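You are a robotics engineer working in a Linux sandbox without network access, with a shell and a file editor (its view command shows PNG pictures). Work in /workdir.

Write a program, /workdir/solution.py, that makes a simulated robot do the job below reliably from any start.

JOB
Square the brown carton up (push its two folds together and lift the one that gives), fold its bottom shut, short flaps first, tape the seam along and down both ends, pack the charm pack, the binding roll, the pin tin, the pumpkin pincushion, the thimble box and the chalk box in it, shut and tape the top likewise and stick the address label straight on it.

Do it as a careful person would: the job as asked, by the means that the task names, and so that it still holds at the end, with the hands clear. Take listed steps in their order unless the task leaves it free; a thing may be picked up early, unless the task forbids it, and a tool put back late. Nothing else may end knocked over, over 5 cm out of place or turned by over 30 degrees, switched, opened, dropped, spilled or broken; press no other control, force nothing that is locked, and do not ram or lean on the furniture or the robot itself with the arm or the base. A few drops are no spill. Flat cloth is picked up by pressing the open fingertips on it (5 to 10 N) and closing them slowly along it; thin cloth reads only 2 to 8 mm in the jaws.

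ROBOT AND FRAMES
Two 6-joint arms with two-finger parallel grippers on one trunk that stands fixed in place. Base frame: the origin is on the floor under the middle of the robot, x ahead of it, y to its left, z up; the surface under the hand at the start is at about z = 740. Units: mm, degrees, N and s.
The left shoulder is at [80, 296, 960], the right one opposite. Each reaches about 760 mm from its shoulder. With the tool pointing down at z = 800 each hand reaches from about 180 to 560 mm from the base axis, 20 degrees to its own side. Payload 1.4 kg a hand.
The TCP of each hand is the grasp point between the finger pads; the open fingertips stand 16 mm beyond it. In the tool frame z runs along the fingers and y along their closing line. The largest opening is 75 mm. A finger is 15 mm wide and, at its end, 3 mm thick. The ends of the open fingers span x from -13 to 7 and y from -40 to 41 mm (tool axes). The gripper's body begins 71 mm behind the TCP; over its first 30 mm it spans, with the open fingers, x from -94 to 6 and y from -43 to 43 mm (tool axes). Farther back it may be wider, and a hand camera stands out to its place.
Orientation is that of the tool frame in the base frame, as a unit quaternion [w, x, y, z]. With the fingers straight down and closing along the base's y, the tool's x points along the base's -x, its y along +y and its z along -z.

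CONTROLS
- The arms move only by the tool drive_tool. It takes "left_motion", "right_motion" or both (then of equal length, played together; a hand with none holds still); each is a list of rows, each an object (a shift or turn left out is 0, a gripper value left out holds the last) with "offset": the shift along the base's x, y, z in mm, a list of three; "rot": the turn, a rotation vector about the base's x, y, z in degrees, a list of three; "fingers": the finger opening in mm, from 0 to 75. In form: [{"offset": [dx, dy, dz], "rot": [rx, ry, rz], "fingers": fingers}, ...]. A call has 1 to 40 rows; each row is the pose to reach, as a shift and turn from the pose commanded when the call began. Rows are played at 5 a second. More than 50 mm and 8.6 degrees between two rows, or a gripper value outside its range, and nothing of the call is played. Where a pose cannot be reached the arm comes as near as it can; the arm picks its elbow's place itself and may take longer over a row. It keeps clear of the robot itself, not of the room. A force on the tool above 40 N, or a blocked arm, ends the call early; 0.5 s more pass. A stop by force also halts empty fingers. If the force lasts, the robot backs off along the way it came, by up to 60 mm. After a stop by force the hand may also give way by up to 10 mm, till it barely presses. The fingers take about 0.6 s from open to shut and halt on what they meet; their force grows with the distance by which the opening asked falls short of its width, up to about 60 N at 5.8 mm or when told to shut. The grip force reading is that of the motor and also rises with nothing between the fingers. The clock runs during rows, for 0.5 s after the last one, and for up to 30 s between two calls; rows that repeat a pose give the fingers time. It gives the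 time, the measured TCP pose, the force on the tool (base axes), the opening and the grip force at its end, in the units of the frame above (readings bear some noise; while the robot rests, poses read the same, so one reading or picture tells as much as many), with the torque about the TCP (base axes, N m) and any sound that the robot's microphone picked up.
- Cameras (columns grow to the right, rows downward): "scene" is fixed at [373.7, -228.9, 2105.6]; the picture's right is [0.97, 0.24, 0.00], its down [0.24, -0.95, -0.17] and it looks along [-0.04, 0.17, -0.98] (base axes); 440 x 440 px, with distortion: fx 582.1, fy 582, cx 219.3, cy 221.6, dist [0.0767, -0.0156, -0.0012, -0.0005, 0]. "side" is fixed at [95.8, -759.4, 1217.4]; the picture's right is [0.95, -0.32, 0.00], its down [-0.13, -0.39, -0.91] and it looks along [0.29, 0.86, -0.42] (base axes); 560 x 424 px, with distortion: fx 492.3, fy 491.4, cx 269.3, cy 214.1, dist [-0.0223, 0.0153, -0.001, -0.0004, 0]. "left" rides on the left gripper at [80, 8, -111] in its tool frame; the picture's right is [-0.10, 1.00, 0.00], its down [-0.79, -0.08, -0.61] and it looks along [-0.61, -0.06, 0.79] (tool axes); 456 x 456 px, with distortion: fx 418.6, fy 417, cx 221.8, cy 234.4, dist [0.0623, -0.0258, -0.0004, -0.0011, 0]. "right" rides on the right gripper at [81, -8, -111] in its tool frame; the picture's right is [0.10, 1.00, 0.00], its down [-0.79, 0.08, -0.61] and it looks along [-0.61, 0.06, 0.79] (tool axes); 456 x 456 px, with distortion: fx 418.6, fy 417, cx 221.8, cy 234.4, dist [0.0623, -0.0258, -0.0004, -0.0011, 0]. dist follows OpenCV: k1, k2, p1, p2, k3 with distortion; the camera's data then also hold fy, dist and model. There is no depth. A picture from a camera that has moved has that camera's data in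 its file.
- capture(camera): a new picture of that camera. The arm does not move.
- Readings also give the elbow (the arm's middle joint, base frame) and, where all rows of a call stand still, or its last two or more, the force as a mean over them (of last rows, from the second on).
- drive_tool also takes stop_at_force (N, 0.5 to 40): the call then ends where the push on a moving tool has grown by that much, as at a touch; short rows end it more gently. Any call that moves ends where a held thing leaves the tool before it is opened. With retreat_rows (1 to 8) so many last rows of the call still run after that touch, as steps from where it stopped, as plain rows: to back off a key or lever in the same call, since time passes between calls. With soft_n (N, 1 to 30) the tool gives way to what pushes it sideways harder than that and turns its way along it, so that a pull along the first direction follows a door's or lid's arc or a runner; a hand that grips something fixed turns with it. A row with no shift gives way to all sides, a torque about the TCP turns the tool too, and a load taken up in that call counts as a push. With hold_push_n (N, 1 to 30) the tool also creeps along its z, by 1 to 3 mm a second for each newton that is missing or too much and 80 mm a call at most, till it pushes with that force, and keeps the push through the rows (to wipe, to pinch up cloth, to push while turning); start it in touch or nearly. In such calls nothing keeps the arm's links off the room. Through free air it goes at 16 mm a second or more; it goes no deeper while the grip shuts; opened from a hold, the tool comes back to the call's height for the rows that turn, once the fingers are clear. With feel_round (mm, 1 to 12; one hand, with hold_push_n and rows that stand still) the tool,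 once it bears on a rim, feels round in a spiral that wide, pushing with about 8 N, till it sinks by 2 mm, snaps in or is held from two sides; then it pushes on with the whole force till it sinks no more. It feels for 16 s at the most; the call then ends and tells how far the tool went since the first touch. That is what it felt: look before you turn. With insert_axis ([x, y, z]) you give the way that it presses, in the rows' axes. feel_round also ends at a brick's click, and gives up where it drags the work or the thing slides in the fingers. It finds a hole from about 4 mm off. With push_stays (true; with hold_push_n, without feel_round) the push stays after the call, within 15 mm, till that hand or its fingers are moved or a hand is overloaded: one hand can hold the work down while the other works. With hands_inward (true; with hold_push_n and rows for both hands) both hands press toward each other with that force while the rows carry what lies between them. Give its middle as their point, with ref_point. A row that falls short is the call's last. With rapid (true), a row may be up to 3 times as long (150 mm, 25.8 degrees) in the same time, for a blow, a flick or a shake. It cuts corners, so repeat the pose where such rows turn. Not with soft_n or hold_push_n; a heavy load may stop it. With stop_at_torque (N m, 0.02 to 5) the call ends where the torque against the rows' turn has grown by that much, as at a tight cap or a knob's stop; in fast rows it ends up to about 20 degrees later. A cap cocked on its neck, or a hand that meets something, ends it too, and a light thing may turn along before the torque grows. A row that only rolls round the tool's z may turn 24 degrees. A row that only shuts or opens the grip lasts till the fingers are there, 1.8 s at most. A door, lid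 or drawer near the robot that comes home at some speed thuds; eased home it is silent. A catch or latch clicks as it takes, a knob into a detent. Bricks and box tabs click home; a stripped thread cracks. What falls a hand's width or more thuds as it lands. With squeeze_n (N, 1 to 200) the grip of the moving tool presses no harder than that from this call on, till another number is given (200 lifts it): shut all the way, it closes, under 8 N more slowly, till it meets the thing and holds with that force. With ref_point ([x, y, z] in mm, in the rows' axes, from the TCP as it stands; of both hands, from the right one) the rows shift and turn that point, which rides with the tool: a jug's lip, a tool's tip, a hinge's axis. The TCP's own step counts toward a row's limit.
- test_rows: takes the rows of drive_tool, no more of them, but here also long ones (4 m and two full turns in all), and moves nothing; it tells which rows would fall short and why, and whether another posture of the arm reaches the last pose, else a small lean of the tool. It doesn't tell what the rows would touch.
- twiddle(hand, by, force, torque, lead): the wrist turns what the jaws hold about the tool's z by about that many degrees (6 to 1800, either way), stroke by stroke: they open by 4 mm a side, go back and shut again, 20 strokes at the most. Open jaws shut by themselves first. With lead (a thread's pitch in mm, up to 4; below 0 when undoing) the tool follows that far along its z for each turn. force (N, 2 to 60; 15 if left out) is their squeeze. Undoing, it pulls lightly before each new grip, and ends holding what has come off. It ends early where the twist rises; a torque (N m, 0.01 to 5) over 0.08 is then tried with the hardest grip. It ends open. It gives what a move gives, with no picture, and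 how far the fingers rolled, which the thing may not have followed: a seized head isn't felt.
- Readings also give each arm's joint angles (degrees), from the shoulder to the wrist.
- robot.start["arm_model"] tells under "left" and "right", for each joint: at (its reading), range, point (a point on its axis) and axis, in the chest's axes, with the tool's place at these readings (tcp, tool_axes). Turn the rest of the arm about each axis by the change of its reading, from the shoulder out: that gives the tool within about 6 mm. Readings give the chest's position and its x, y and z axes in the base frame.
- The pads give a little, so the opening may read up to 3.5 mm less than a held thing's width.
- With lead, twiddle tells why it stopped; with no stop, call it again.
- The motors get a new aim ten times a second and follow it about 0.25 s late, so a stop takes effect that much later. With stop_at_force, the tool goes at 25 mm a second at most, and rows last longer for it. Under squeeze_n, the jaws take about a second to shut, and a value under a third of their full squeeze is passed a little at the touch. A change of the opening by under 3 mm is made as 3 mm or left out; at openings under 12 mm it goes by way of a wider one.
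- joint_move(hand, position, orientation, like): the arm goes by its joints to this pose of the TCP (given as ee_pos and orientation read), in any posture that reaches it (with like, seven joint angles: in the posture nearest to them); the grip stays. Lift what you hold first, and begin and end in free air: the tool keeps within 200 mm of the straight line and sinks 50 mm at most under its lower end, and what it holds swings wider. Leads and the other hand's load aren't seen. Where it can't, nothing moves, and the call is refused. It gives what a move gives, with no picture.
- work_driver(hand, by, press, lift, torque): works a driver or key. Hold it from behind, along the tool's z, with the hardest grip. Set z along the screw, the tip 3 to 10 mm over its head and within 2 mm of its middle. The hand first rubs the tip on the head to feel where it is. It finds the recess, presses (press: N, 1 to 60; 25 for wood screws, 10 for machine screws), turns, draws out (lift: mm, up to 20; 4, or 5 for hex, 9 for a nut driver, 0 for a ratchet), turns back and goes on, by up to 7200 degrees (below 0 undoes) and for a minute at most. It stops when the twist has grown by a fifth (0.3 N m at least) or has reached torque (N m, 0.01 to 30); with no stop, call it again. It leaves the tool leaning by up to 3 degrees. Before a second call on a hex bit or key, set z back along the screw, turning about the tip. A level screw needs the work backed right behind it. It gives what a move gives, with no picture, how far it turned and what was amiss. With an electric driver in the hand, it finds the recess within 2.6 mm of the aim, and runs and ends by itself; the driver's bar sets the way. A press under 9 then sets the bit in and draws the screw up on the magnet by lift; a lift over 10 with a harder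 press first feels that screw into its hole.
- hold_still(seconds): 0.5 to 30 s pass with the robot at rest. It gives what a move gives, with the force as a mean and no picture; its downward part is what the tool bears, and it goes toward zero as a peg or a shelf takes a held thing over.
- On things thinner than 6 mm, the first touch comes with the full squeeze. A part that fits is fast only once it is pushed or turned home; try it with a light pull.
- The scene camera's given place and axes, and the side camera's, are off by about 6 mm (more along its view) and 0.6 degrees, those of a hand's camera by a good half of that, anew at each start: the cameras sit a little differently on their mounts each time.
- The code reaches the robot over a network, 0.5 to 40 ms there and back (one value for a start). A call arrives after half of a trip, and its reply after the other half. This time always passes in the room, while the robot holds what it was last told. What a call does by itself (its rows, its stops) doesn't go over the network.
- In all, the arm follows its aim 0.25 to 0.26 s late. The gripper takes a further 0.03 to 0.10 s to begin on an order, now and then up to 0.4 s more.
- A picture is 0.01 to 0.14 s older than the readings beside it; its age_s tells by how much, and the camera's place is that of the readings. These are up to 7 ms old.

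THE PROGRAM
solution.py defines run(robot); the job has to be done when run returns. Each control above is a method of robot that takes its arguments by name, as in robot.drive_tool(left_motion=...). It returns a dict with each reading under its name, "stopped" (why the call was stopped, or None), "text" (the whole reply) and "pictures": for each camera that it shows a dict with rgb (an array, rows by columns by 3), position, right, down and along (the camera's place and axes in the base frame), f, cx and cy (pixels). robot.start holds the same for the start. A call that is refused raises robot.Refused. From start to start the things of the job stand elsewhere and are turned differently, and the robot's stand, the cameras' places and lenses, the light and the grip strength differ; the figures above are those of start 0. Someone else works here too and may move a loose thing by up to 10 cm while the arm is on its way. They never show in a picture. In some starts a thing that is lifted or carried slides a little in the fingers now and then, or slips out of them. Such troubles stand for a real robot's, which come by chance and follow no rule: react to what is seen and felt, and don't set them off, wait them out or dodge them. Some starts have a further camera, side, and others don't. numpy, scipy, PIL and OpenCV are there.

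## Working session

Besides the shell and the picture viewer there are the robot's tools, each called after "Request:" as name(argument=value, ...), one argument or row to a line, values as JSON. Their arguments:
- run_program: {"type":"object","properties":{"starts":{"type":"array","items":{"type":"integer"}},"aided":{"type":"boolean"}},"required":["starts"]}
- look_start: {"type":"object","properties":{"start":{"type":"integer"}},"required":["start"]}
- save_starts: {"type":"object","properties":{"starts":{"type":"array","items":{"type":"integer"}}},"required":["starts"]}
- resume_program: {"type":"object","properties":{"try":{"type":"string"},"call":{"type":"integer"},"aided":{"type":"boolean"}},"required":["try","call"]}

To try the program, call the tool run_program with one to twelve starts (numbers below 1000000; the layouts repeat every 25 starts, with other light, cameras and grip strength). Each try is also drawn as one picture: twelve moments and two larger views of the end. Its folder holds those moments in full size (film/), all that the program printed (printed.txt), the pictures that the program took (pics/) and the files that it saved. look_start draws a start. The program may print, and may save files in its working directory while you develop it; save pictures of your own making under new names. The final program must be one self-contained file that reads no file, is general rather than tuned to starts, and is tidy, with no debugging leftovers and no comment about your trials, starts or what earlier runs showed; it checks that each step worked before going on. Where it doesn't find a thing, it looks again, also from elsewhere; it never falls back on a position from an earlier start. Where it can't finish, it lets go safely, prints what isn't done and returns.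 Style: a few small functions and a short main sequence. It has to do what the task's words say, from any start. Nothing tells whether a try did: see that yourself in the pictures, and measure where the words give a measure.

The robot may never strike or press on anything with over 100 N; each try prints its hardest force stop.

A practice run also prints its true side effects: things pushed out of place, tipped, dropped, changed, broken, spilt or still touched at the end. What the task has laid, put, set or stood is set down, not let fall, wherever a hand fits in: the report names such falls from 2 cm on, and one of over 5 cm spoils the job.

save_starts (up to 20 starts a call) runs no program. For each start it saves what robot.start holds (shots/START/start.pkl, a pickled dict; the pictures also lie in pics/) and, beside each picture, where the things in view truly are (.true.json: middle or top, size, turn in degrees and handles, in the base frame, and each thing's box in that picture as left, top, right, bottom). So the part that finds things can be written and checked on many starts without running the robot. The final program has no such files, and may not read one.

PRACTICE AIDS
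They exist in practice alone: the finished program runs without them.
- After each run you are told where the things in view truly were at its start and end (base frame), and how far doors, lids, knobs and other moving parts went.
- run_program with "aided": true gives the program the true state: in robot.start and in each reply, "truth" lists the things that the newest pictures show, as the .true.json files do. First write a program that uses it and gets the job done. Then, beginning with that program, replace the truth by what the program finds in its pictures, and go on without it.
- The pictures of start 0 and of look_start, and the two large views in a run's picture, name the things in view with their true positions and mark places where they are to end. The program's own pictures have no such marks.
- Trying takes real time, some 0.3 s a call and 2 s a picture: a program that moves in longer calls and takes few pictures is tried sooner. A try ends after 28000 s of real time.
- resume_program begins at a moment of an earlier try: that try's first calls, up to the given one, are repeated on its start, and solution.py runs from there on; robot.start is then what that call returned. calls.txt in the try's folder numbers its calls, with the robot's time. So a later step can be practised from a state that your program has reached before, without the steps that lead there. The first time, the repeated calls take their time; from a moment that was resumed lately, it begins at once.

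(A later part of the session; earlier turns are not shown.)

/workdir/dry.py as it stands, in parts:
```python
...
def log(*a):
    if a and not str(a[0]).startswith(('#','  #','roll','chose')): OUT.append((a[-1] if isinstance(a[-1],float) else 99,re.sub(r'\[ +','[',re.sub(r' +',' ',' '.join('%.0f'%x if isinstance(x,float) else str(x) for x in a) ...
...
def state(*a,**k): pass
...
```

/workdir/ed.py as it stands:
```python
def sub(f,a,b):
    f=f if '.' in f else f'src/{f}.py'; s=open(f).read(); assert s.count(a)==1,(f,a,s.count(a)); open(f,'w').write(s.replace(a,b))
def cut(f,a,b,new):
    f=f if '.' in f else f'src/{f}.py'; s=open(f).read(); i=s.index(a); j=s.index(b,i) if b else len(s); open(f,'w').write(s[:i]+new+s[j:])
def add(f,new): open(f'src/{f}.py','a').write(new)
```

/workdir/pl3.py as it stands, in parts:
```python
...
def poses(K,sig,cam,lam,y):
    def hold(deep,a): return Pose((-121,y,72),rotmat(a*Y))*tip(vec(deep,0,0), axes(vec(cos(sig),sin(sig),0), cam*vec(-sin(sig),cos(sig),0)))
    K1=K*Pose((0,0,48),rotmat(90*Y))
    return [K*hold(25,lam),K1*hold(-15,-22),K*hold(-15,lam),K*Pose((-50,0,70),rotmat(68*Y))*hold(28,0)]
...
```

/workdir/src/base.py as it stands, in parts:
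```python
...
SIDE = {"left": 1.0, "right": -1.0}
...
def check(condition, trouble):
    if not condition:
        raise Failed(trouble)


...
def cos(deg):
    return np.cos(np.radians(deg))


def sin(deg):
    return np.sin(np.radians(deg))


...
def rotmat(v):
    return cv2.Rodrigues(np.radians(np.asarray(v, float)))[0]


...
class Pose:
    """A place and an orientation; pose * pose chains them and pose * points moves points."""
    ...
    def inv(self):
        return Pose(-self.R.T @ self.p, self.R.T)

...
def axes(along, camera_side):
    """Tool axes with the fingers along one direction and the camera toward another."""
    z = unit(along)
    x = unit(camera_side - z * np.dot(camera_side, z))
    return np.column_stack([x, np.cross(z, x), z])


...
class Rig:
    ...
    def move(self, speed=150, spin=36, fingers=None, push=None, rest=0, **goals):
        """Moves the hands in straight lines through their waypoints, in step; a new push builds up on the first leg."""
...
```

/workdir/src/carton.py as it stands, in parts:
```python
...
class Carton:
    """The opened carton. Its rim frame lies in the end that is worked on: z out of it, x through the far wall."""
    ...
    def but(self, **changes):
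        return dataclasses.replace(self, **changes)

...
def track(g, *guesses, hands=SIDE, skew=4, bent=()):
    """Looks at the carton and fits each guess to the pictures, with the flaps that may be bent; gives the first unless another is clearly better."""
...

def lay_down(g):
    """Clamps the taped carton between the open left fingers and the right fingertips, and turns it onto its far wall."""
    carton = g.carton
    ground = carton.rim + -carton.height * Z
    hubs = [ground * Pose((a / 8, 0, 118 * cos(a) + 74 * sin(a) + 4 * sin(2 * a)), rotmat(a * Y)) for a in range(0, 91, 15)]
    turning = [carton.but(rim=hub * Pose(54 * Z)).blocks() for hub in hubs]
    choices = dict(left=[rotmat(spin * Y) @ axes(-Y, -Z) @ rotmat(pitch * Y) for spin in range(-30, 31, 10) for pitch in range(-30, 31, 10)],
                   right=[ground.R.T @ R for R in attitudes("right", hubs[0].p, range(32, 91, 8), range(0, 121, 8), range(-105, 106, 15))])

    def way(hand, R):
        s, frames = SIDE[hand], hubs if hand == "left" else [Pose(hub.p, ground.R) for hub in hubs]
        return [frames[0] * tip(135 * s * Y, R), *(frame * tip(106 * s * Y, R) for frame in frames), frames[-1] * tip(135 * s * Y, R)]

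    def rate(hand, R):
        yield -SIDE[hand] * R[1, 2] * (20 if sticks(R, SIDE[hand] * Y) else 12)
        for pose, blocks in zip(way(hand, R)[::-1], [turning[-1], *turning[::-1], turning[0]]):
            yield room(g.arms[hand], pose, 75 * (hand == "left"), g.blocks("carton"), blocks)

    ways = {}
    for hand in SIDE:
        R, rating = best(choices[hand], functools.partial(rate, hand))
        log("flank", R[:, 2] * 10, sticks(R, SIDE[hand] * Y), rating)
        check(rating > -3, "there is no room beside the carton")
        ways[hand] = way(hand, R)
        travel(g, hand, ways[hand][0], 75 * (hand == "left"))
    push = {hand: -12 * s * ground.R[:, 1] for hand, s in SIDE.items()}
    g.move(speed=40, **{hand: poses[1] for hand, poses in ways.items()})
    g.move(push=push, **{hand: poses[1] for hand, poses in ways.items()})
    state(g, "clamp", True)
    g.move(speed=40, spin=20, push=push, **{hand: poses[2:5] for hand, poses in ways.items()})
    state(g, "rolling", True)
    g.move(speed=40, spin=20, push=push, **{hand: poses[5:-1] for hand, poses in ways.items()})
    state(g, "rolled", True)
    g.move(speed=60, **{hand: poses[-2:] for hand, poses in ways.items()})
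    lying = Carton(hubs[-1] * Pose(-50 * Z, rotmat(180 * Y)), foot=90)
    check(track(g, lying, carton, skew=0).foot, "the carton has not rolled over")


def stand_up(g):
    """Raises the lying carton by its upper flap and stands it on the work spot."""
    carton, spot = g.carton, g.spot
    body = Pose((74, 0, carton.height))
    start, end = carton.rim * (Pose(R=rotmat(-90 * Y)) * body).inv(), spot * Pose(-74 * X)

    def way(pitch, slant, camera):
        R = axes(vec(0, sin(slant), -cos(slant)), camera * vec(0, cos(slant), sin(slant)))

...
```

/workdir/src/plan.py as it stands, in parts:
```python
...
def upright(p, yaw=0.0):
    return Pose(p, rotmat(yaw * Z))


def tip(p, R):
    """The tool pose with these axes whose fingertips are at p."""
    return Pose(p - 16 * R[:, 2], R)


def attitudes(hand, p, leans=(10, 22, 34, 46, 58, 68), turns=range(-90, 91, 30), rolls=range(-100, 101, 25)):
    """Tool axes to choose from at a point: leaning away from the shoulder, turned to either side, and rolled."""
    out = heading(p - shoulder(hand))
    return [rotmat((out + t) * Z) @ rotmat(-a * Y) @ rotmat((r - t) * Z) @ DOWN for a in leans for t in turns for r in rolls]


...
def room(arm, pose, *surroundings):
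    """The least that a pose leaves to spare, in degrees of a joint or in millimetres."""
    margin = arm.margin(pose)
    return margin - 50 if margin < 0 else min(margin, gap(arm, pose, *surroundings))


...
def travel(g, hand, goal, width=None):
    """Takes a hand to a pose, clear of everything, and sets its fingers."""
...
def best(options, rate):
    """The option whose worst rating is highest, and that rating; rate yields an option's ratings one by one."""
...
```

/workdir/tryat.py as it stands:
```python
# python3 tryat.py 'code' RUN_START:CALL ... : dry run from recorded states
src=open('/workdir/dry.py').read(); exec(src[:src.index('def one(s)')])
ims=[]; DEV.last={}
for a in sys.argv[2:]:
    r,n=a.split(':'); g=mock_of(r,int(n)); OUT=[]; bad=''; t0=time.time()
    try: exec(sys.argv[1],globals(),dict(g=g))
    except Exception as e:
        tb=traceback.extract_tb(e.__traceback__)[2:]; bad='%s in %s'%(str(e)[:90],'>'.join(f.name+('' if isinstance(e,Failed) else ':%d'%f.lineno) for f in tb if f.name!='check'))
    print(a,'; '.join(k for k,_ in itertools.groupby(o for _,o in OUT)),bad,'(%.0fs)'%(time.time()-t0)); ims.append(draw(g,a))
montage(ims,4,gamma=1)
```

```bash
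cd /workdir && cp src/carton.py /tmp/carton_094.py && python3 - <<'E'
from ed import *
cut('src/carton.py','def lay_down(g):','def stand_up(g):','''def lay_down(g):
    """Clamps the taped carton between the open left fingers and the right fingertips, and turns it onto its far wall."""
    carton, ground, hub = g.carton, g.spot * upright(-20 * X, -12), Pose((-20, 0, -52))
    hubs = [carton.rim * hub, *(ground * Pose((a / 3, 0, 121 * cos(a) + 94 * sin(a) + 3 * sin(2 * a)), rotmat(a * Y)) for a in range(0, 91, 15))]
    turning = [carton.but(rim=frame * hub.inv()).blocks() for frame in hubs]
    choices = dict(left=[(12 - pitch / 2, rotmat(spin * Y) @ axes(-Y, -Z) @ rotmat(pitch * Y)) for spin in range(-75, 31, 15) for pitch in range(0, 21, 5)],
                   right=[(12 * R[:, 2] @ ground.R[:, 1], R) for R in attitudes("right", ground.p, range(32, 91, 8), range(0, 121, 8), range(-105, 106, 15))])

    def way(hand, R):
        stations = [(hubs[0], 135), *((frame, 105) for frame in hubs), (hubs[-1], 135)]
        return [tip(frame * (SIDE[hand] * y * Y), frame.R @ R if hand == "left" else R) for frame, y in stations]

    def rate(hand, option):
        yield option[0]
        for pose, blocks in zip(way(hand, option[1]), [turning[0], *turning, turning[-1]]):
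            yield room(g.arms[hand], pose, 70 * (hand == "left"), g.blocks("carton"), blocks)

    ways = {}
    for hand in SIDE:
        (liking, R), rating = best(choices[hand], functools.partial(rate, hand))
        log("flank", liking, np.round((R if hand == "left" else ground.R.T @ R)[1] * 10), rating)
        check(rating > -3, "there is no room beside the carton")
        ways[hand] = way(hand, R)
        travel(g, hand, ways[hand][0], 70 * (hand == "left"))
    g.move(speed=40, **{hand: poses[1] for hand, poses in ways.items()})
    for force, first, last in ((4, 1, 3), (8, 2, 6), (8, 6, -1)):
        push = {hand: -force * s * ground.R[:, 1] for hand, s in SIDE.items()}
        g.move(speed=40, spin=20, push=push, **{hand: poses[first:last] for hand, poses in ways.items()})
        state(g, "rolled", True)
    g.move(speed=60, **{hand: poses[-2:] for hand, poses in ways.items()})
    lying = Carton(hubs[-1] * hub.inv() * Pose(-104 * Z, rotmat(180 * Y)), foot=90)
    check(track(g, lying, carton, skew=0).foot, "the carton has not rolled over")


''')
E
./mk; python3 tryat.py 'lay_down(g); stand_up(g)' 094_115:371 094_116:415 094_117:442 094_118:481 094_119:407 094_123:467 094_114:467 094_124:409 | cut -c1-250
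```

```text
094_115:371 flank 7 [2 0 -10] 7; flank 9 [7 1 7] 9; stand l 30 -50 1 14  (2s)
094_116:415 flank 7 [2 0 -10] 6; flank 9 [7 1 7] 9; stand l 30 -50 1 14  (1s)
094_117:442 flank 7 [2 0 -10] 7; flank 9 [-2 6 8] 9; stand r 30 20 1 15  (1s)
094_118:481 flank 7 [2 0 -10] 6; flank 8 [7 0 7] 6; stand r 40 10 1 14  (2s)
094_119:407 flank 4 [3 0 -10] 4; flank 9 [5 4 7] 9; stand l 30 -50 1 14  (2s)
094_123:467 flank 7 [2 0 -10] 7; flank 9 [6 3 7] 9; stand r 30 20 1 15  (2s)
094_114:467 flank 7 [2 0 -10] 5; flank 8 [5 5 7] 8; stand r 40 10 1 14  (2s)
094_124:409 flank 7 [2 0 -10] 7; flank 9 [5 4 7] 9; stand r 40 10 1 14  (2s)
```

```bash
cd /workdir && grep -vE "^  #" runs/094_start112/log.txt | awk '/STEP.*open_flat/{f=1} f' | cut -c1-110 | head -36; echo; awk '/STEP.*fold_short/{f=1} f' runs/094_start113/log.txt | cut -c1-150 | head -24; ./px 150 30 350 280 0.9 4 094_113:250-280@side >/dev/null
```

```text
STEP 63 open_flat
carton [390.4 -241.6 0.2] 0.83 0.48
squaring [0. 0.] 0.0 -30 10.4
shift bindi r [244. -36.] 12.0
binding roll [486.7 12.3 0. ] 0.45 0.45
shift bindi r [244. -36.] 12.0
#78 took binding roll carton[398 -175 742] y-90 t0 BW=178 LW=2 RW=2
shift pumpk r [268. -468.] 9.0
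pumpkin pincushion [567.7 -44.7 0. ] 0.66 0.42
shift pumpk r [268. -468.] 9.0
#91 took pumpkin pincushion 
carton [389.6 -241. 0.1] 0.83 0.53
squaring [0. 0.] 0.0 -30 10.4
shift bindi r [244. -36.] 12.0
binding roll [246.9 -33.2 0. ] 0.28 0.57
shift bindi l [244. -36.] 12.0
#113 took binding roll 
carton [390.7 -241.5 0.2] 0.82 0.48
squaring [0. 0.] 0.0 -30 10.4
shift bindi l [244. -36.] 12.0
binding roll [245.5 -41.3 0. ] 0.46 0.66
shift bindi l [244. -36.] 12.0
#134 took binding roll 
carton [390.5 -241.2 0.2] 0.83 0.49
squaring [0. 0.] 0.0 -30 10.4
shift bindi l [244. -36.] 12.0
binding roll [244.1 -37.9 0. ] 0.53 0.69
shift bindi l [244. -36.] 12.0
#155 took binding roll 
carton [390.6 -241. 0.3] 0.83 0.49
squaring [0. 0.] 0.0 -30 10.4
shift bindi l [244. -36.] 12.0
binding roll [243.3 -38.6 0. ] 0.37 0.67
shift bindi l [244. -36.] 12.0
#176 took binding roll 
binding roll [310.4 29.2 0. ] 0.58 0.36

STEP 246 fold_short_flap 1
#253 bent carton[386 -218 861] y-56 t90 LB=51 LW=89
#255 opened carton[386 -219 861] y-56 t90 BW=93 LW=86
#258 crease 70 10 FB=-1 LB=69
#260 crease 85 10 carton[385 -221 861] y-57 t90 BW=92 FT=2 LB=93 LW=87
#267 crease 100 14 carton[381 -216 866] y-57 t90 LB=97
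#274 crease 112 14 carton[370 -203 877] y-57 t90 FT=4 LB=104
TROUBLE something is in a hand's way
#293 track [433. -183. 861.] yaw 34 err [-4.3 -6.7 0. ] -0.1 skew -3 flaps [0. 25. 0. 0.] ['0.50'] carton[376 -214 861] y-56 t90 LB=54 RW=87
STEP 293 fold_short_flap 1
TROUBLE the flap is not in the fingers
#310 track [433. -183. 861.] yaw 34 err [-4.3 -6.8 0. ] -0.1 skew -3 flaps [0. 25. 0. 0.] ['0.50'] LB=61
STEP 310 tidy_up
gun [525.3 -386.3 56.3] 0.54 0.51
shift gun r [464. -380.] 12.0
gun [526.6 -383.6 55.9] 0.48 0.68
shift gun r [464. -380.] 12.0
#322 took gun 
gun [469.3 -380.9 20. ] 0.60 0.43
```

View /workdir/v/a.png

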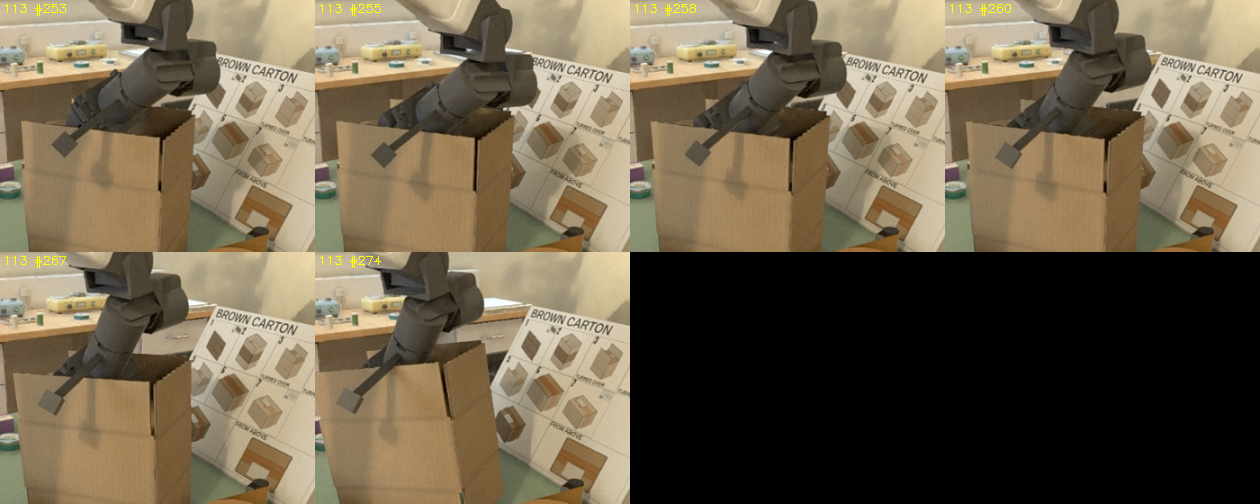

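```bash
cd /workdir && ./st 094_113 252 275 | cut -d'|' -f2; for s in 114 115 116 117 118 119 121 123 124; do grep -o "crease [0-9]* [0-9]*" runs/094_start$s/log.txt | awk '{printf "%s ", $3} $2==123{printf "| "}'; grep -E " set " runs/094_start$s/log.txt | grep -oE "[LR][BT]=1[0-9][0-9]" | tr '\n' ' '; echo; done; ./st 094_115 199 216 | cut -d'|' -f2; grep -E "STEP|TROUBLE|^  #" runs/094_start114/log.txt | tail -12 | cut -c1-330;  grep -E "STEP|TROUBLE|^  #|stand|track" runs/094_start120/log.txt | tail -12 | cut -c1-330; grep -E "TROUBLE|^  #" runs/094_start118/log.txt | head -3 | cut -c1-330
```

```text
252 [-20 77 40] e[1 1 3] P[0 0 -7] F[-1 1 6] w2
253 [-20 77 40] e[1 1 3] P[0 0 -7] F[-1 1 6] w2
254 [-24 71 23] e[-3 6 -2] P[0 0 -7] F[-3 6 6] w32
255 [-24 71 23] e[-3 6 -2] P[0 0 -7] F[-3 6 6] w32
256 [-24 68 21] e[-3 9 7] P[0 -1 -7] F[1 2 7] w32
257 [-24 65 16] e[-3 6 2] P[0 -1 -10] F[0 1 8] w32
258 [-24 65 16] e[-3 6 2] P[0 -1 -10] F[0 1 8] w32
259 [-26 62 2] e[-5 6 0] P[0 0 -10] F[2 1 10] w33
260 [-26 62 2] e[-5 6 0] P[0 0 -10] F[2 1 10] w33
261 [-25 71 3] e[-4 15 13] P[0 1 -10] F[1 -1 12] w34
262 [-25 72 2] e[-4 17 12] P[0 1 -14] F[0 0 14] w34
263 [-25 72 2] e[-4 17 12] P[0 1 -14] F[0 -1 16] w34
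264 [-25 72 2] e[-4 17 12] P[0 1 -14] F[0 0 15] w34
265 [-25 73 2] e[-4 17 12] P[0 1 -14] F[1 0 15] w34
266 [-25 73 2] e[-4 17 12] P[0 1 -14] F[1 -1 15] w34
267 [-25 73 2] e[-4 17 12] P[0 1 -14] F[1 -1 15] w34
268 [-26 93 -1] e[-5 35 18] P[0 2 -14] F[3 1 16] w34
269 [-26 93 -1] e[-5 35 18] P[0 2 -14] F[2 1 16] w34
270 [-26 93 -1] e[-5 35 18] P[0 2 -14] F[2 1 16] w34
271 [-26 93 -1] e[-5 35 18] P[0 2 -14] F[1 2 16] w34
272 [-26 93 -1] e[-5 35 18] P[0 2 -14] F[1 2 16] w34
273 [-26 93 -1] e[-5 35 18] P[0 2 -14] F[2 0 16] w34
274 [-26 93 -1] e[-5 35 18] P[0 2 -14] F[2 0 16] w34
275 [-26 105 -2] e[-5 43 26] P[0 3 -14] F[2 1 20] w35
1 3 10 0 0 | 2 4 6 0 2 | 
7 2 4 4 4 | 1 3 5 0 3 | 
7 9 14 0 0 | 2 4 9 0 0 | 
8 2 4 4 4 | 2 4 7 0 0 | 
7 7 9 0 0 | 3 4 12 0 0 | 
9 2 2 4 4 | 3 4 10 0 2 | 
7 7 7 2 2 | 7 7 14 14 0 | 
7 4 10 0 0 | 2 4 4 2 2 | 
7 7 10 0 0 | 2 4 8 0 3 | 3 3 5 5 14 | 2 4 4 1 1 | RB=120 LT=123 
199 [-184 29 115] e[0 -1 0] P[0 0 0] F[0 0 -1] w44
200 [-20 -101 86] e[0 0 2] P[0 0 0] F[0 0 0] w44
201 [-20 -101 41] e[0 0 -1] P[0 0 0] F[2 -1 2] w44
202 [-20 -101 -4] e[0 1 0] P[0 0 0] F[0 0 0] w2
203 [-19 -75 37] e[1 0 0] P[0 0 -3] F[1 1 5] w2
204 [-18 -75 37] e[1 0 0] P[0 0 -7] F[3 2 10] w2
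205 [-18 -75 37] e[1 0 0] P[0 0 -7] F[3 2 10] w2
206 [-21 -65 18] e[-2 -1 -6] P[0 0 -7] F[3 -1 6] w32
207 [-21 -65 18] e[-2 -1 -6] P[0 0 -7] F[3 -1 6] w32
208 [-23 -53 2] e[-4 5 -12] P[0 1 -7] F[-1 -2 3] w32
209 [-23 -55 6] e[-5 3 -8] P[0 0 -4] F[-1 1 2] w31
210 [-22 -58 14] e[-3 0 0] P[0 0 -1] F[-1 0 1] w31
211 [-22 -58 14] e[-3 0 0] P[0 0 -1] F[-1 0 1] w31
212 [-21 -58 8] e[-3 -4 6] P[0 0 -1] F[-4 1 2] w31
213 [-20 -56 6] e[-2 -2 4] P[0 0 -3] F[0 0 4] w31
214 [-20 -56 6] e[-2 -2 4] P[0 0 -3] F[0 0 4] w31
215 [-21 -56 -6] e[-3 -2 4] P[0 0 -3] F[-2 0 4] w32
216 [-21 -56 -7] e[-3 -2 3] P[0 0 -5] F[0 1 4] w32
STEP 231 fold_short_flap 1
STEP 272 fold_short_flap 3
STEP 327 fold_long_flap 0
STEP 356 fold_long_flap 2
STEP 378 tape
STEP 467 lay_down
STEP 486 stand_up
STEP 502 pack charm pack
TROUBLE an arm was stopped
STEP 539 pack charm pack
TROUBLE an arm was stopped
STEP 563 tidy_up
STEP 130 stand_up
stand r 40 0 -1 13.2
TROUBLE an arm was stopped
#149 track [501. -179. 814.] yaw 7 err [51.8 6.8 -23. ] -27.1 skew 1 flaps [0. 0. 0. 0.] ['0.15'] carton[409 -211 861] y-56 t90 LW=88 RW=88
#156 track [502. -171. 814.] yaw 10 err [31.8 4.6 -11.7] -23.6 skew 7 flaps [0. 0. 0. 0.] ['0.09'] BW=91
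#163 track [493. -182. 814.] yaw 14 err [22.8 -8.4 -11.1] -20.2 skew 2 flaps [0. 0. 0. 0.] ['0.14'] 
STEP 163 stand_up
stand r 50 0 -1 9.5
TROUBLE the flap is not in the fingers
#181 track [501. -178. 814.] yaw 8 err [31.2 -5.9 -11. ] -25.9 skew 1 flaps [0. 0. 0. 0.] ['0.15'] 
#188 track [503. -175. 814.] yaw -58 err [10.2 -17. 7. ] 87.8 skew -1 flaps [0. 0. 0. 0.] ['0.33'] 
STEP 188 tidy_up
TROUBLE an arm was stopped
TROUBLE the carton has not rolled over
TROUBLE the carton has not rolled over
```

```bash
cd /workdir && grep -E "crease" runs/094_start116/log.txt | head -5 | cut -c1-90; grep -E "crease" runs/094_start121/log.txt | tail -5 | cut -c1-90; n=$(grep -E "crease 85" runs/094_start116/log.txt | head -1 | grep -oE "^#[0-9]+" | tr -d '#'); ./st 094_116 $n $((n+14)) | cut -d'|' -f2; m=$(grep -E "crease 85" runs/094_start121/log.txt | tail -1 | grep -oE "^#[0-9]+" | tr -d '#'); ./st 094_121 $m $((m+20)) 2 | cut -d'|' -f2; ./px 190 70 200 170 2 3 094_113:260-274@side 094_116:$n-$((n+16))@side 094_121:$m-$((m+16))@side >/dev/null; ./st 094_114 518 527 | cut -d'|' -f2; ./st 094_120 130 138; grep -E "^(525|136)\b" runs/094_start114/calls.txt runs/094_start120/calls.txt | cut -c1-250;  grep -E "^113\b" runs/094_start118/calls.txt | cut -c1-250
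```

```text
#219 crease 70 7 LB=69
#222 crease 85 9 carton[378 -241 861] y-56 t90 LB=93
#229 crease 100 14 carton[377 -239 863] y-56 t90 LB=103
#233 crease 112 0 carton[370 -218 861] y-59 t90 LB=112 RW=87
#235 crease 123 0 carton[369 -217 861] y-60 t90 LB=116
#233 crease 70 7 carton[371 -221 861] y-60 t90 RB=68 RW=87
#235 crease 85 7 carton[371 -220 861] y-60 t90 BW=92 RB=90
#242 crease 100 14 carton[372 -222 863] y-60 t90 RB=99
#249 crease 112 14 carton[378 -233 872] y-60 t90 RB=106
#253 crease 123 0 carton[392 -244 861] y-56 t90 BW=93 LB=69 RB=116 RW=86
222 [-23 61 1] e[-1 5 -2] P[0 0 -9] F[1 2 6] w32
223 [-22 66 -1] e[-1 10 9] P[0 1 -9] F[-1 0 12] w33
224 [-22 66 -3] e[-1 10 7] P[0 1 -13] F[-1 -1 13] w34
225 [-22 66 -4] e[0 10 6] P[0 1 -14] F[0 0 13] w34
226 [-22 66 -4] e[0 10 6] P[0 1 -14] F[0 -1 14] w34
227 [-22 66 -4] e[0 10 6] P[0 1 -14] F[0 -1 13] w34
228 [-22 66 -4] e[0 10 6] P[0 1 -14] F[0 0 12] w34
229 [-22 66 -4] e[0 10 6] P[0 1 -14] F[0 0 12] w34
230 [-35 52 -44] e[-14 -6 -25] P[0 2 -14] F[0 -1 6] w31
231 [-25 58 -26] e[-4 0 -6] P[0 0 -1] F[-1 0 0] w31
232 [-23 59 -22] e[-1 1 -2] P[0 0 0] F[-1 0 1] w31
233 [-23 59 -22] e[-1 1 -2] P[0 0 0] F[-1 0 1] w31
234 [-21 61 -26] e[0 -1 2] P[0 0 0] F[-1 0 1] w31
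235 [-21 61 -26] e[0 -1 2] P[0 0 0] F[-1 0 1] w31
236 [-21 61 -26] e[0 -1 2] P[0 0 0] F[1 -1 2] w31
235 [-21 -57 -1] e[-4 -3 -3] P[0 0 -7] F[-1 -2 6] w32
237 [-22 -62 -3] e[-5 -7 8] P[0 -1 -10] F[-1 1 12] w33
239 [-22 -62 -5] e[-5 -8 6] P[0 -1 -14] F[1 0 14] w34
241 [-22 -62 -5] e[-5 -8 5] P[0 -1 -14] F[1 0 13] w34
243 [-23 -79 -7] e[-6 -22 13] P[0 -2 -14] F[-1 -1 14] w34
245 [-23 -79 -7] e[-6 -22 13] P[0 -2 -14] F[0 -1 13] w34
247 [-23 -79 -7] e[-6 -22 13] P[0 -2 -14] F[-1 0 15] w34
249 [-23 -79 -7] e[-6 -22 13] P[0 -2 -14] F[0 -1 14] w34
251 [-32 -55 -42] e[-15 5 -14] P[0 -1 -4] F[-4 1 1] w31
253 [-21 -59 -30] e[-4 1 -2] P[0 0 0] F[0 -1 1] w31
255 [-21 -59 -30] e[-3 1 -2] P[0 0 0] F[-1 0 0] w31
518 [-8 247 -20] e[-1 1 -2] P[0 0 0] F[2 1 0] w74
519 [-8 247 -20] e[-1 1 -2] P[0 0 0] F[2 1 0] w74
520 [-8 247 -20] e[-1 1 -2] P[0 0 0] F[2 0 -1] w74
521 [-8 247 -20] e[-1 1 -2] P[0 0 0] F[2 0 -1] w74
522 [-7 247 -18] e[-1 2 0] P[0 0 0] F[0 0 0] w74
523 [-5 245 -86] e[1 1 2] P[0 0 0] F[0 0 1] w74
524 [-7 244 -88] e[-1 0 0] P[0 0 0] F[0 1 0] w54
 [-7 244 -21] e[0 0 0] P[0 0 0] F[-1 0 -1] w34
 [-6 244 -21] e[1 0 0] P[0 0 0] F[-1 -1 0] w14
 [-6 244 -21] e[1 0 0] P[0 0 0] F[-1 -1 1] w0
130 [7 -437 -92] e[-3 2 3] P[0 0 0] F[-1 0 -1] w45
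131 [79 0 84] e[0 0 0] P[0 0 0] F[2 1 -1] w49
132 [177 -1 -100] e[1 -1 2] P[0 0 0] F[-1 -2 2] w49
133 [177 0 -102] e[2 0 0] P[0 0 0] F[-1 1 0] w2
134 [177 0 -102] e[2 0 0] P[0 0 0] F[-1 1 0] w2
135 [186 -127 -112] e[10 6 -7] P[0 0 0] F[4 1 -2] w2
136 [160 540 106] e[0 0 1] P[0 0 0] F[0 -1 0] w74 | [187 -126 -114] e[0 0 0] P[0 0 0] F[1 0 0] w34
137 [160 540 106] e[0 0 0] P[0 0 0] F[-1 -1 1] w74 | [185 -126 -114] e[-2 0 0] P[0 0 0] F[2 1 -3] w34
138 [160 540 106] e[0 0 0] P[0 0 0] F[0 0 1] w74 | [185 -126 -115] e[-2 0 -1] P[0 0 0] F[1 1 0] w34
runs/094_start114/calls.txt:136 280.5 s drive_tool
runs/094_start114/calls.txt:525 1123.5 s drive_tool
runs/094_start120/calls.txt:136 263.9 s drive_tool
113 229.3 s drive_tool
```

View /workdir/v/a.png

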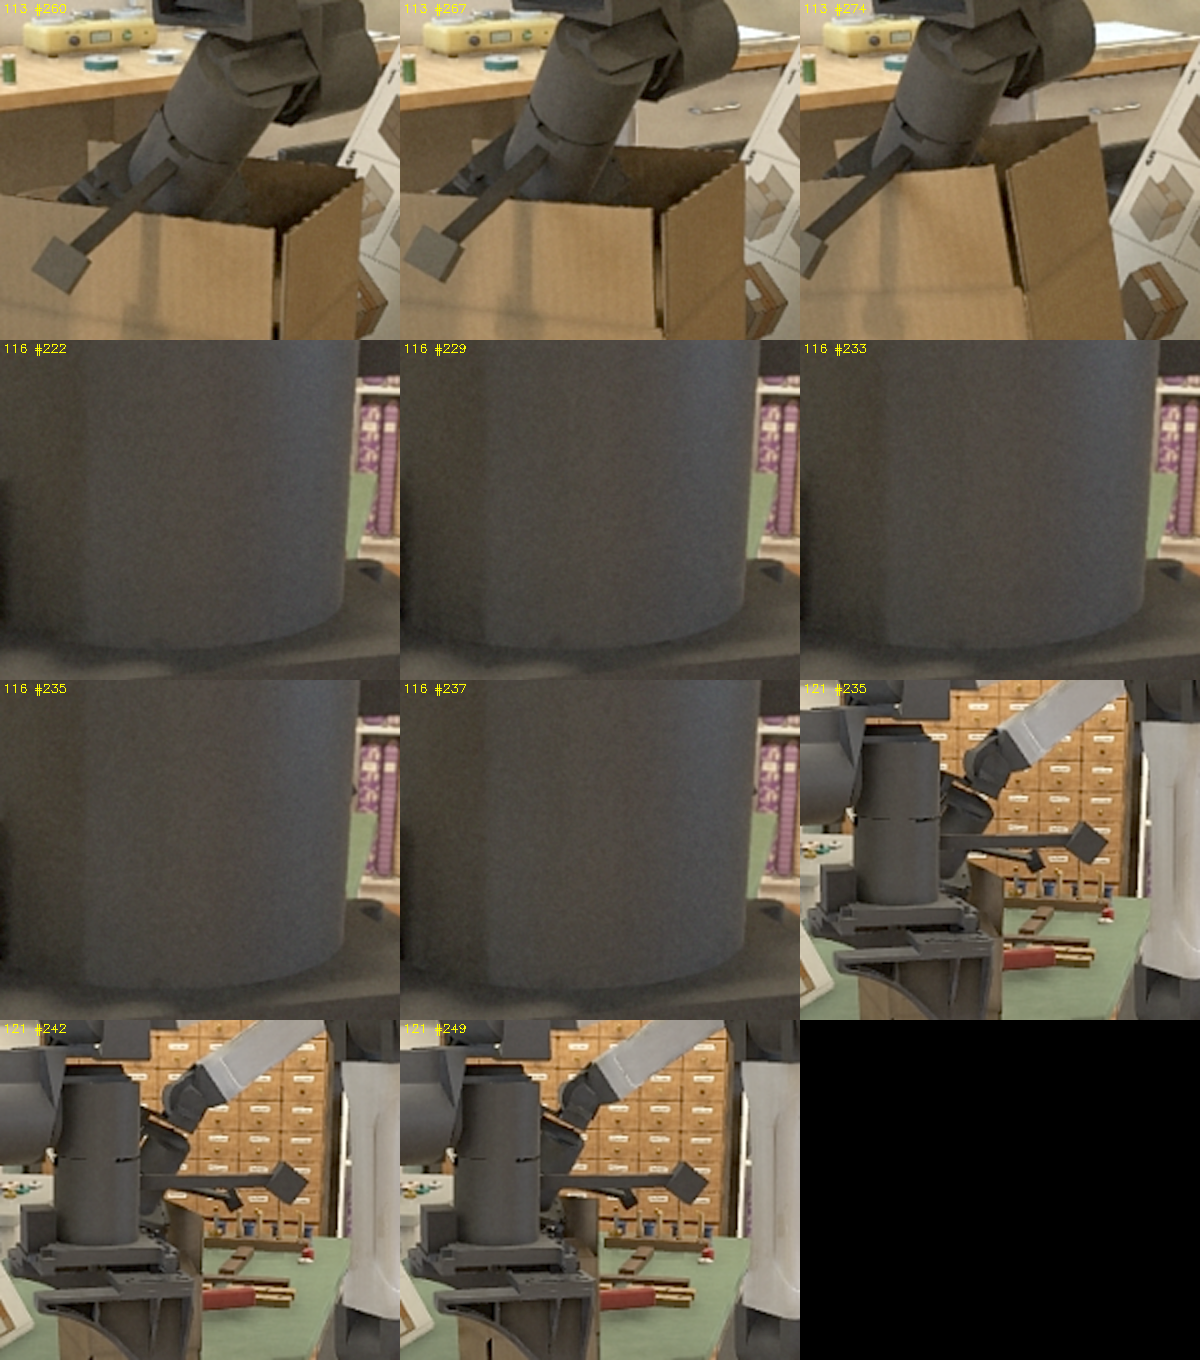

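```bash
cd /workdir; grep -B1 "arm was stopped" runs/094_start1{14,18,20}/log.txt | cut -c17-420; awk '/STEP 502/{f=1} f' runs/094_start114/log.txt | cut -c1-140 | head -24; awk '/STEP.* tape/{f=1} f' runs/094_start121/log.txt | cut -c1-150 | head -12; ./px 0 0 456 456 0.65 4 094_114:518-552 094_120:133-150 >/dev/null
```

```text
4/log.txt- #525 drive_tool stopped in row 7 (right hand): the held thing left the tool; the commanded pose is now the measured one ['stopped in row 7 (right hand): the held thing left the tool; the commanded pose is now the measured one']
4/log.txt:TROUBLE an arm was stopped

4/log.txt- #549 drive_tool stopped in row 9 (right hand): the held thing left the tool; the commanded pose is now the measured one ['stopped in row 9 (right hand): the held thing left the tool; the commanded pose is now the measured one']
4/log.txt:TROUBLE an arm was stopped

8/log.txt- #113 drive_tool stopped in row 7 (left hand): the held thing left the tool; the commanded pose is now the measured one ['stopped in row 7 (left hand): the held thing left the tool; the commanded pose is now the measured one']
8/log.txt:TROUBLE an arm was stopped

0/log.txt- #136 drive_tool None ["right hand out of reach, approached as far as the arm can: row 1 (row 1: the arm can't take that pose from this posture; short by 0.0 mm and 3.0 degrees)"]
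0/log.txt:TROUBLE an arm was stopped
STEP 502 pack charm pack
stow charm 18 0 0 -2 0 0.8
shift charm l [292. 12.] 12.0
charm pack [505.3 205.7 60.8] 0.65 0.55
shift charm l [292. 12.] 12.0
#510 took charm pack 
charm pack [294.2 11.7 -0.9] 0.71 0.59
#524 took charm pack LB=89
 #525 drive_tool stopped in row 7 (right hand): the held thing left the tool; the commanded pose is now the measured one ['stopped in row 7 
TROUBLE an arm was stopped
#539 track [433. -195. 793.] yaw 33 err [-0.9 -2.4 1. ] -1.0 skew -0 flaps [0. 0. 0. 0.] ['0.62'] 
STEP 539 pack charm pack
stow charm 18 0 0 -2 0 0.8
charm pack [292.6 11.9 -0.3] 0.71 0.61
#547 took charm pack 
 #549 drive_tool stopped in row 9 (right hand): the held thing left the tool; the commanded pose is now the measured one ['stopped in row 9 
TROUBLE an arm was stopped
#563 track [433. -194. 793.] yaw 33 err [-0.5 -1.9 1. ] -1.4 skew -0 flaps [0. 0. 0. 0.] ['0.58'] 
STEP 563 tidy_up
gun [432. -479.3 39.3] 0.56 0.50
shift gun r [430. -472.] 7.7
gun [431.4 -478.3 39.2] 0.55 0.42
shift gun r [430. -472.] 7.7
#576 took gun 
STEP 315 tape
bring back 10.4 5.4 left 2 -82.0 3.9
TROUBLE the left hand cannot get to [402. -115. 975.]
#329 track [450. -200. 861.] yaw 29 err [2.5 -0.7 0. ] -0.1 skew -1 flaps [47. 72. 48. 72.] ['0.53'] 
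STEP 329 tape
bring back 10.4 5.0 left 2 -82.0 4.4
TROUBLE the left hand cannot get to [402. -115. 975.]
#343 track [451. -200. 861.] yaw 29 err [2.6 -0.5 0. ] -0.1 skew -1 flaps [47. 72. 48. 72.] ['0.52'] 
STEP 343 tidy_up
gun [455.3 -534. 33.4] 0.60 0.46
shift gun r [458. -532.] 12.0
gun [454.5 -534.2 32.5] 0.55 0.52
```

View /workdir/v/a.png

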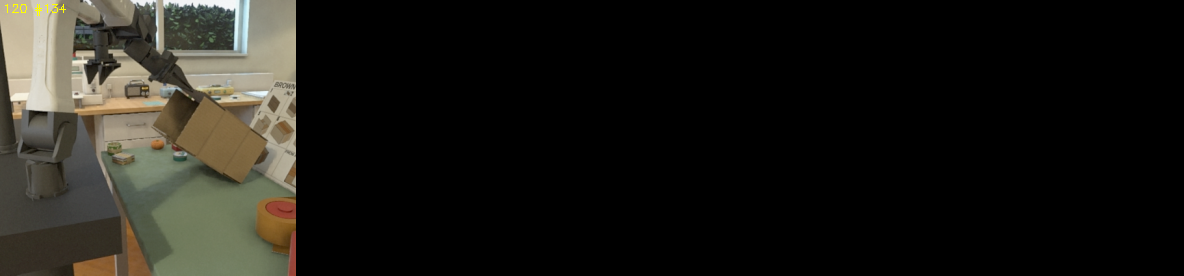

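```bash
cd /workdir && python3 tryat.py 'print(joints("right",g.right.aim), g.right.motors, off_body(g.right, joints("right",g.right.aim)[0]))' 094_120:135 094_120:137 | cut -c1-250; python3 tryat.py '
flat=g.frames["carton"]; blocks=swept(flat,flat)+work_space(g)
print(g.spot.p, {n:np.round(g.frames[n].p[:2]) for n in GOODS}, in_way(g,blocks))
B=[Block(g.spot + 87 * Z, (170, 230, 174))]
for n in GOODS:
    print(n, max([t[0] for t in list(takes(g,n,g.frames[n],B))]), apart(g.things[n],blocks))
' 094_112:104 | cut -c1-300
```

```text
(array([  20. ,    6. ,   95.4,   59. ,   85.8, -104.6]), np.float64(13.389495596976857)) [  20.1    6.    95.4   59.    85.8 -104.6] 236.17662660832764
094_120:135   (0s)
(array([  20.2,    5.2,   94.9,   56.7,   84.9, -104.1]), np.float64(13.895880700424783)) [  20.1    5.2   94.9   56.7   84.9 -104.1] 241.01907647286146
094_120:137   (0s)
[ 444. -192.  740.] {'pumpkin pincushion': array([ 268., -468.]), 'chalk box': array([489., 116.]), 'thimble box': array([317., 163.]), 'binding roll': array([244., -36.]), 'charm pack': array([392.,  95.]), 'pin tin': array([235.,  92.])} ['binding roll']
pumpkin pincushion 18.0 161.30597808407575
chalk box 10.0 60.51301142327104
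thimble box 18.0 98.99598280540495
binding roll 17 -4.3459038138312
charm pack 14 43.66868625447614
pin tin 14.257935636150222 49.79868230721073
094_112:104   (2s)
```

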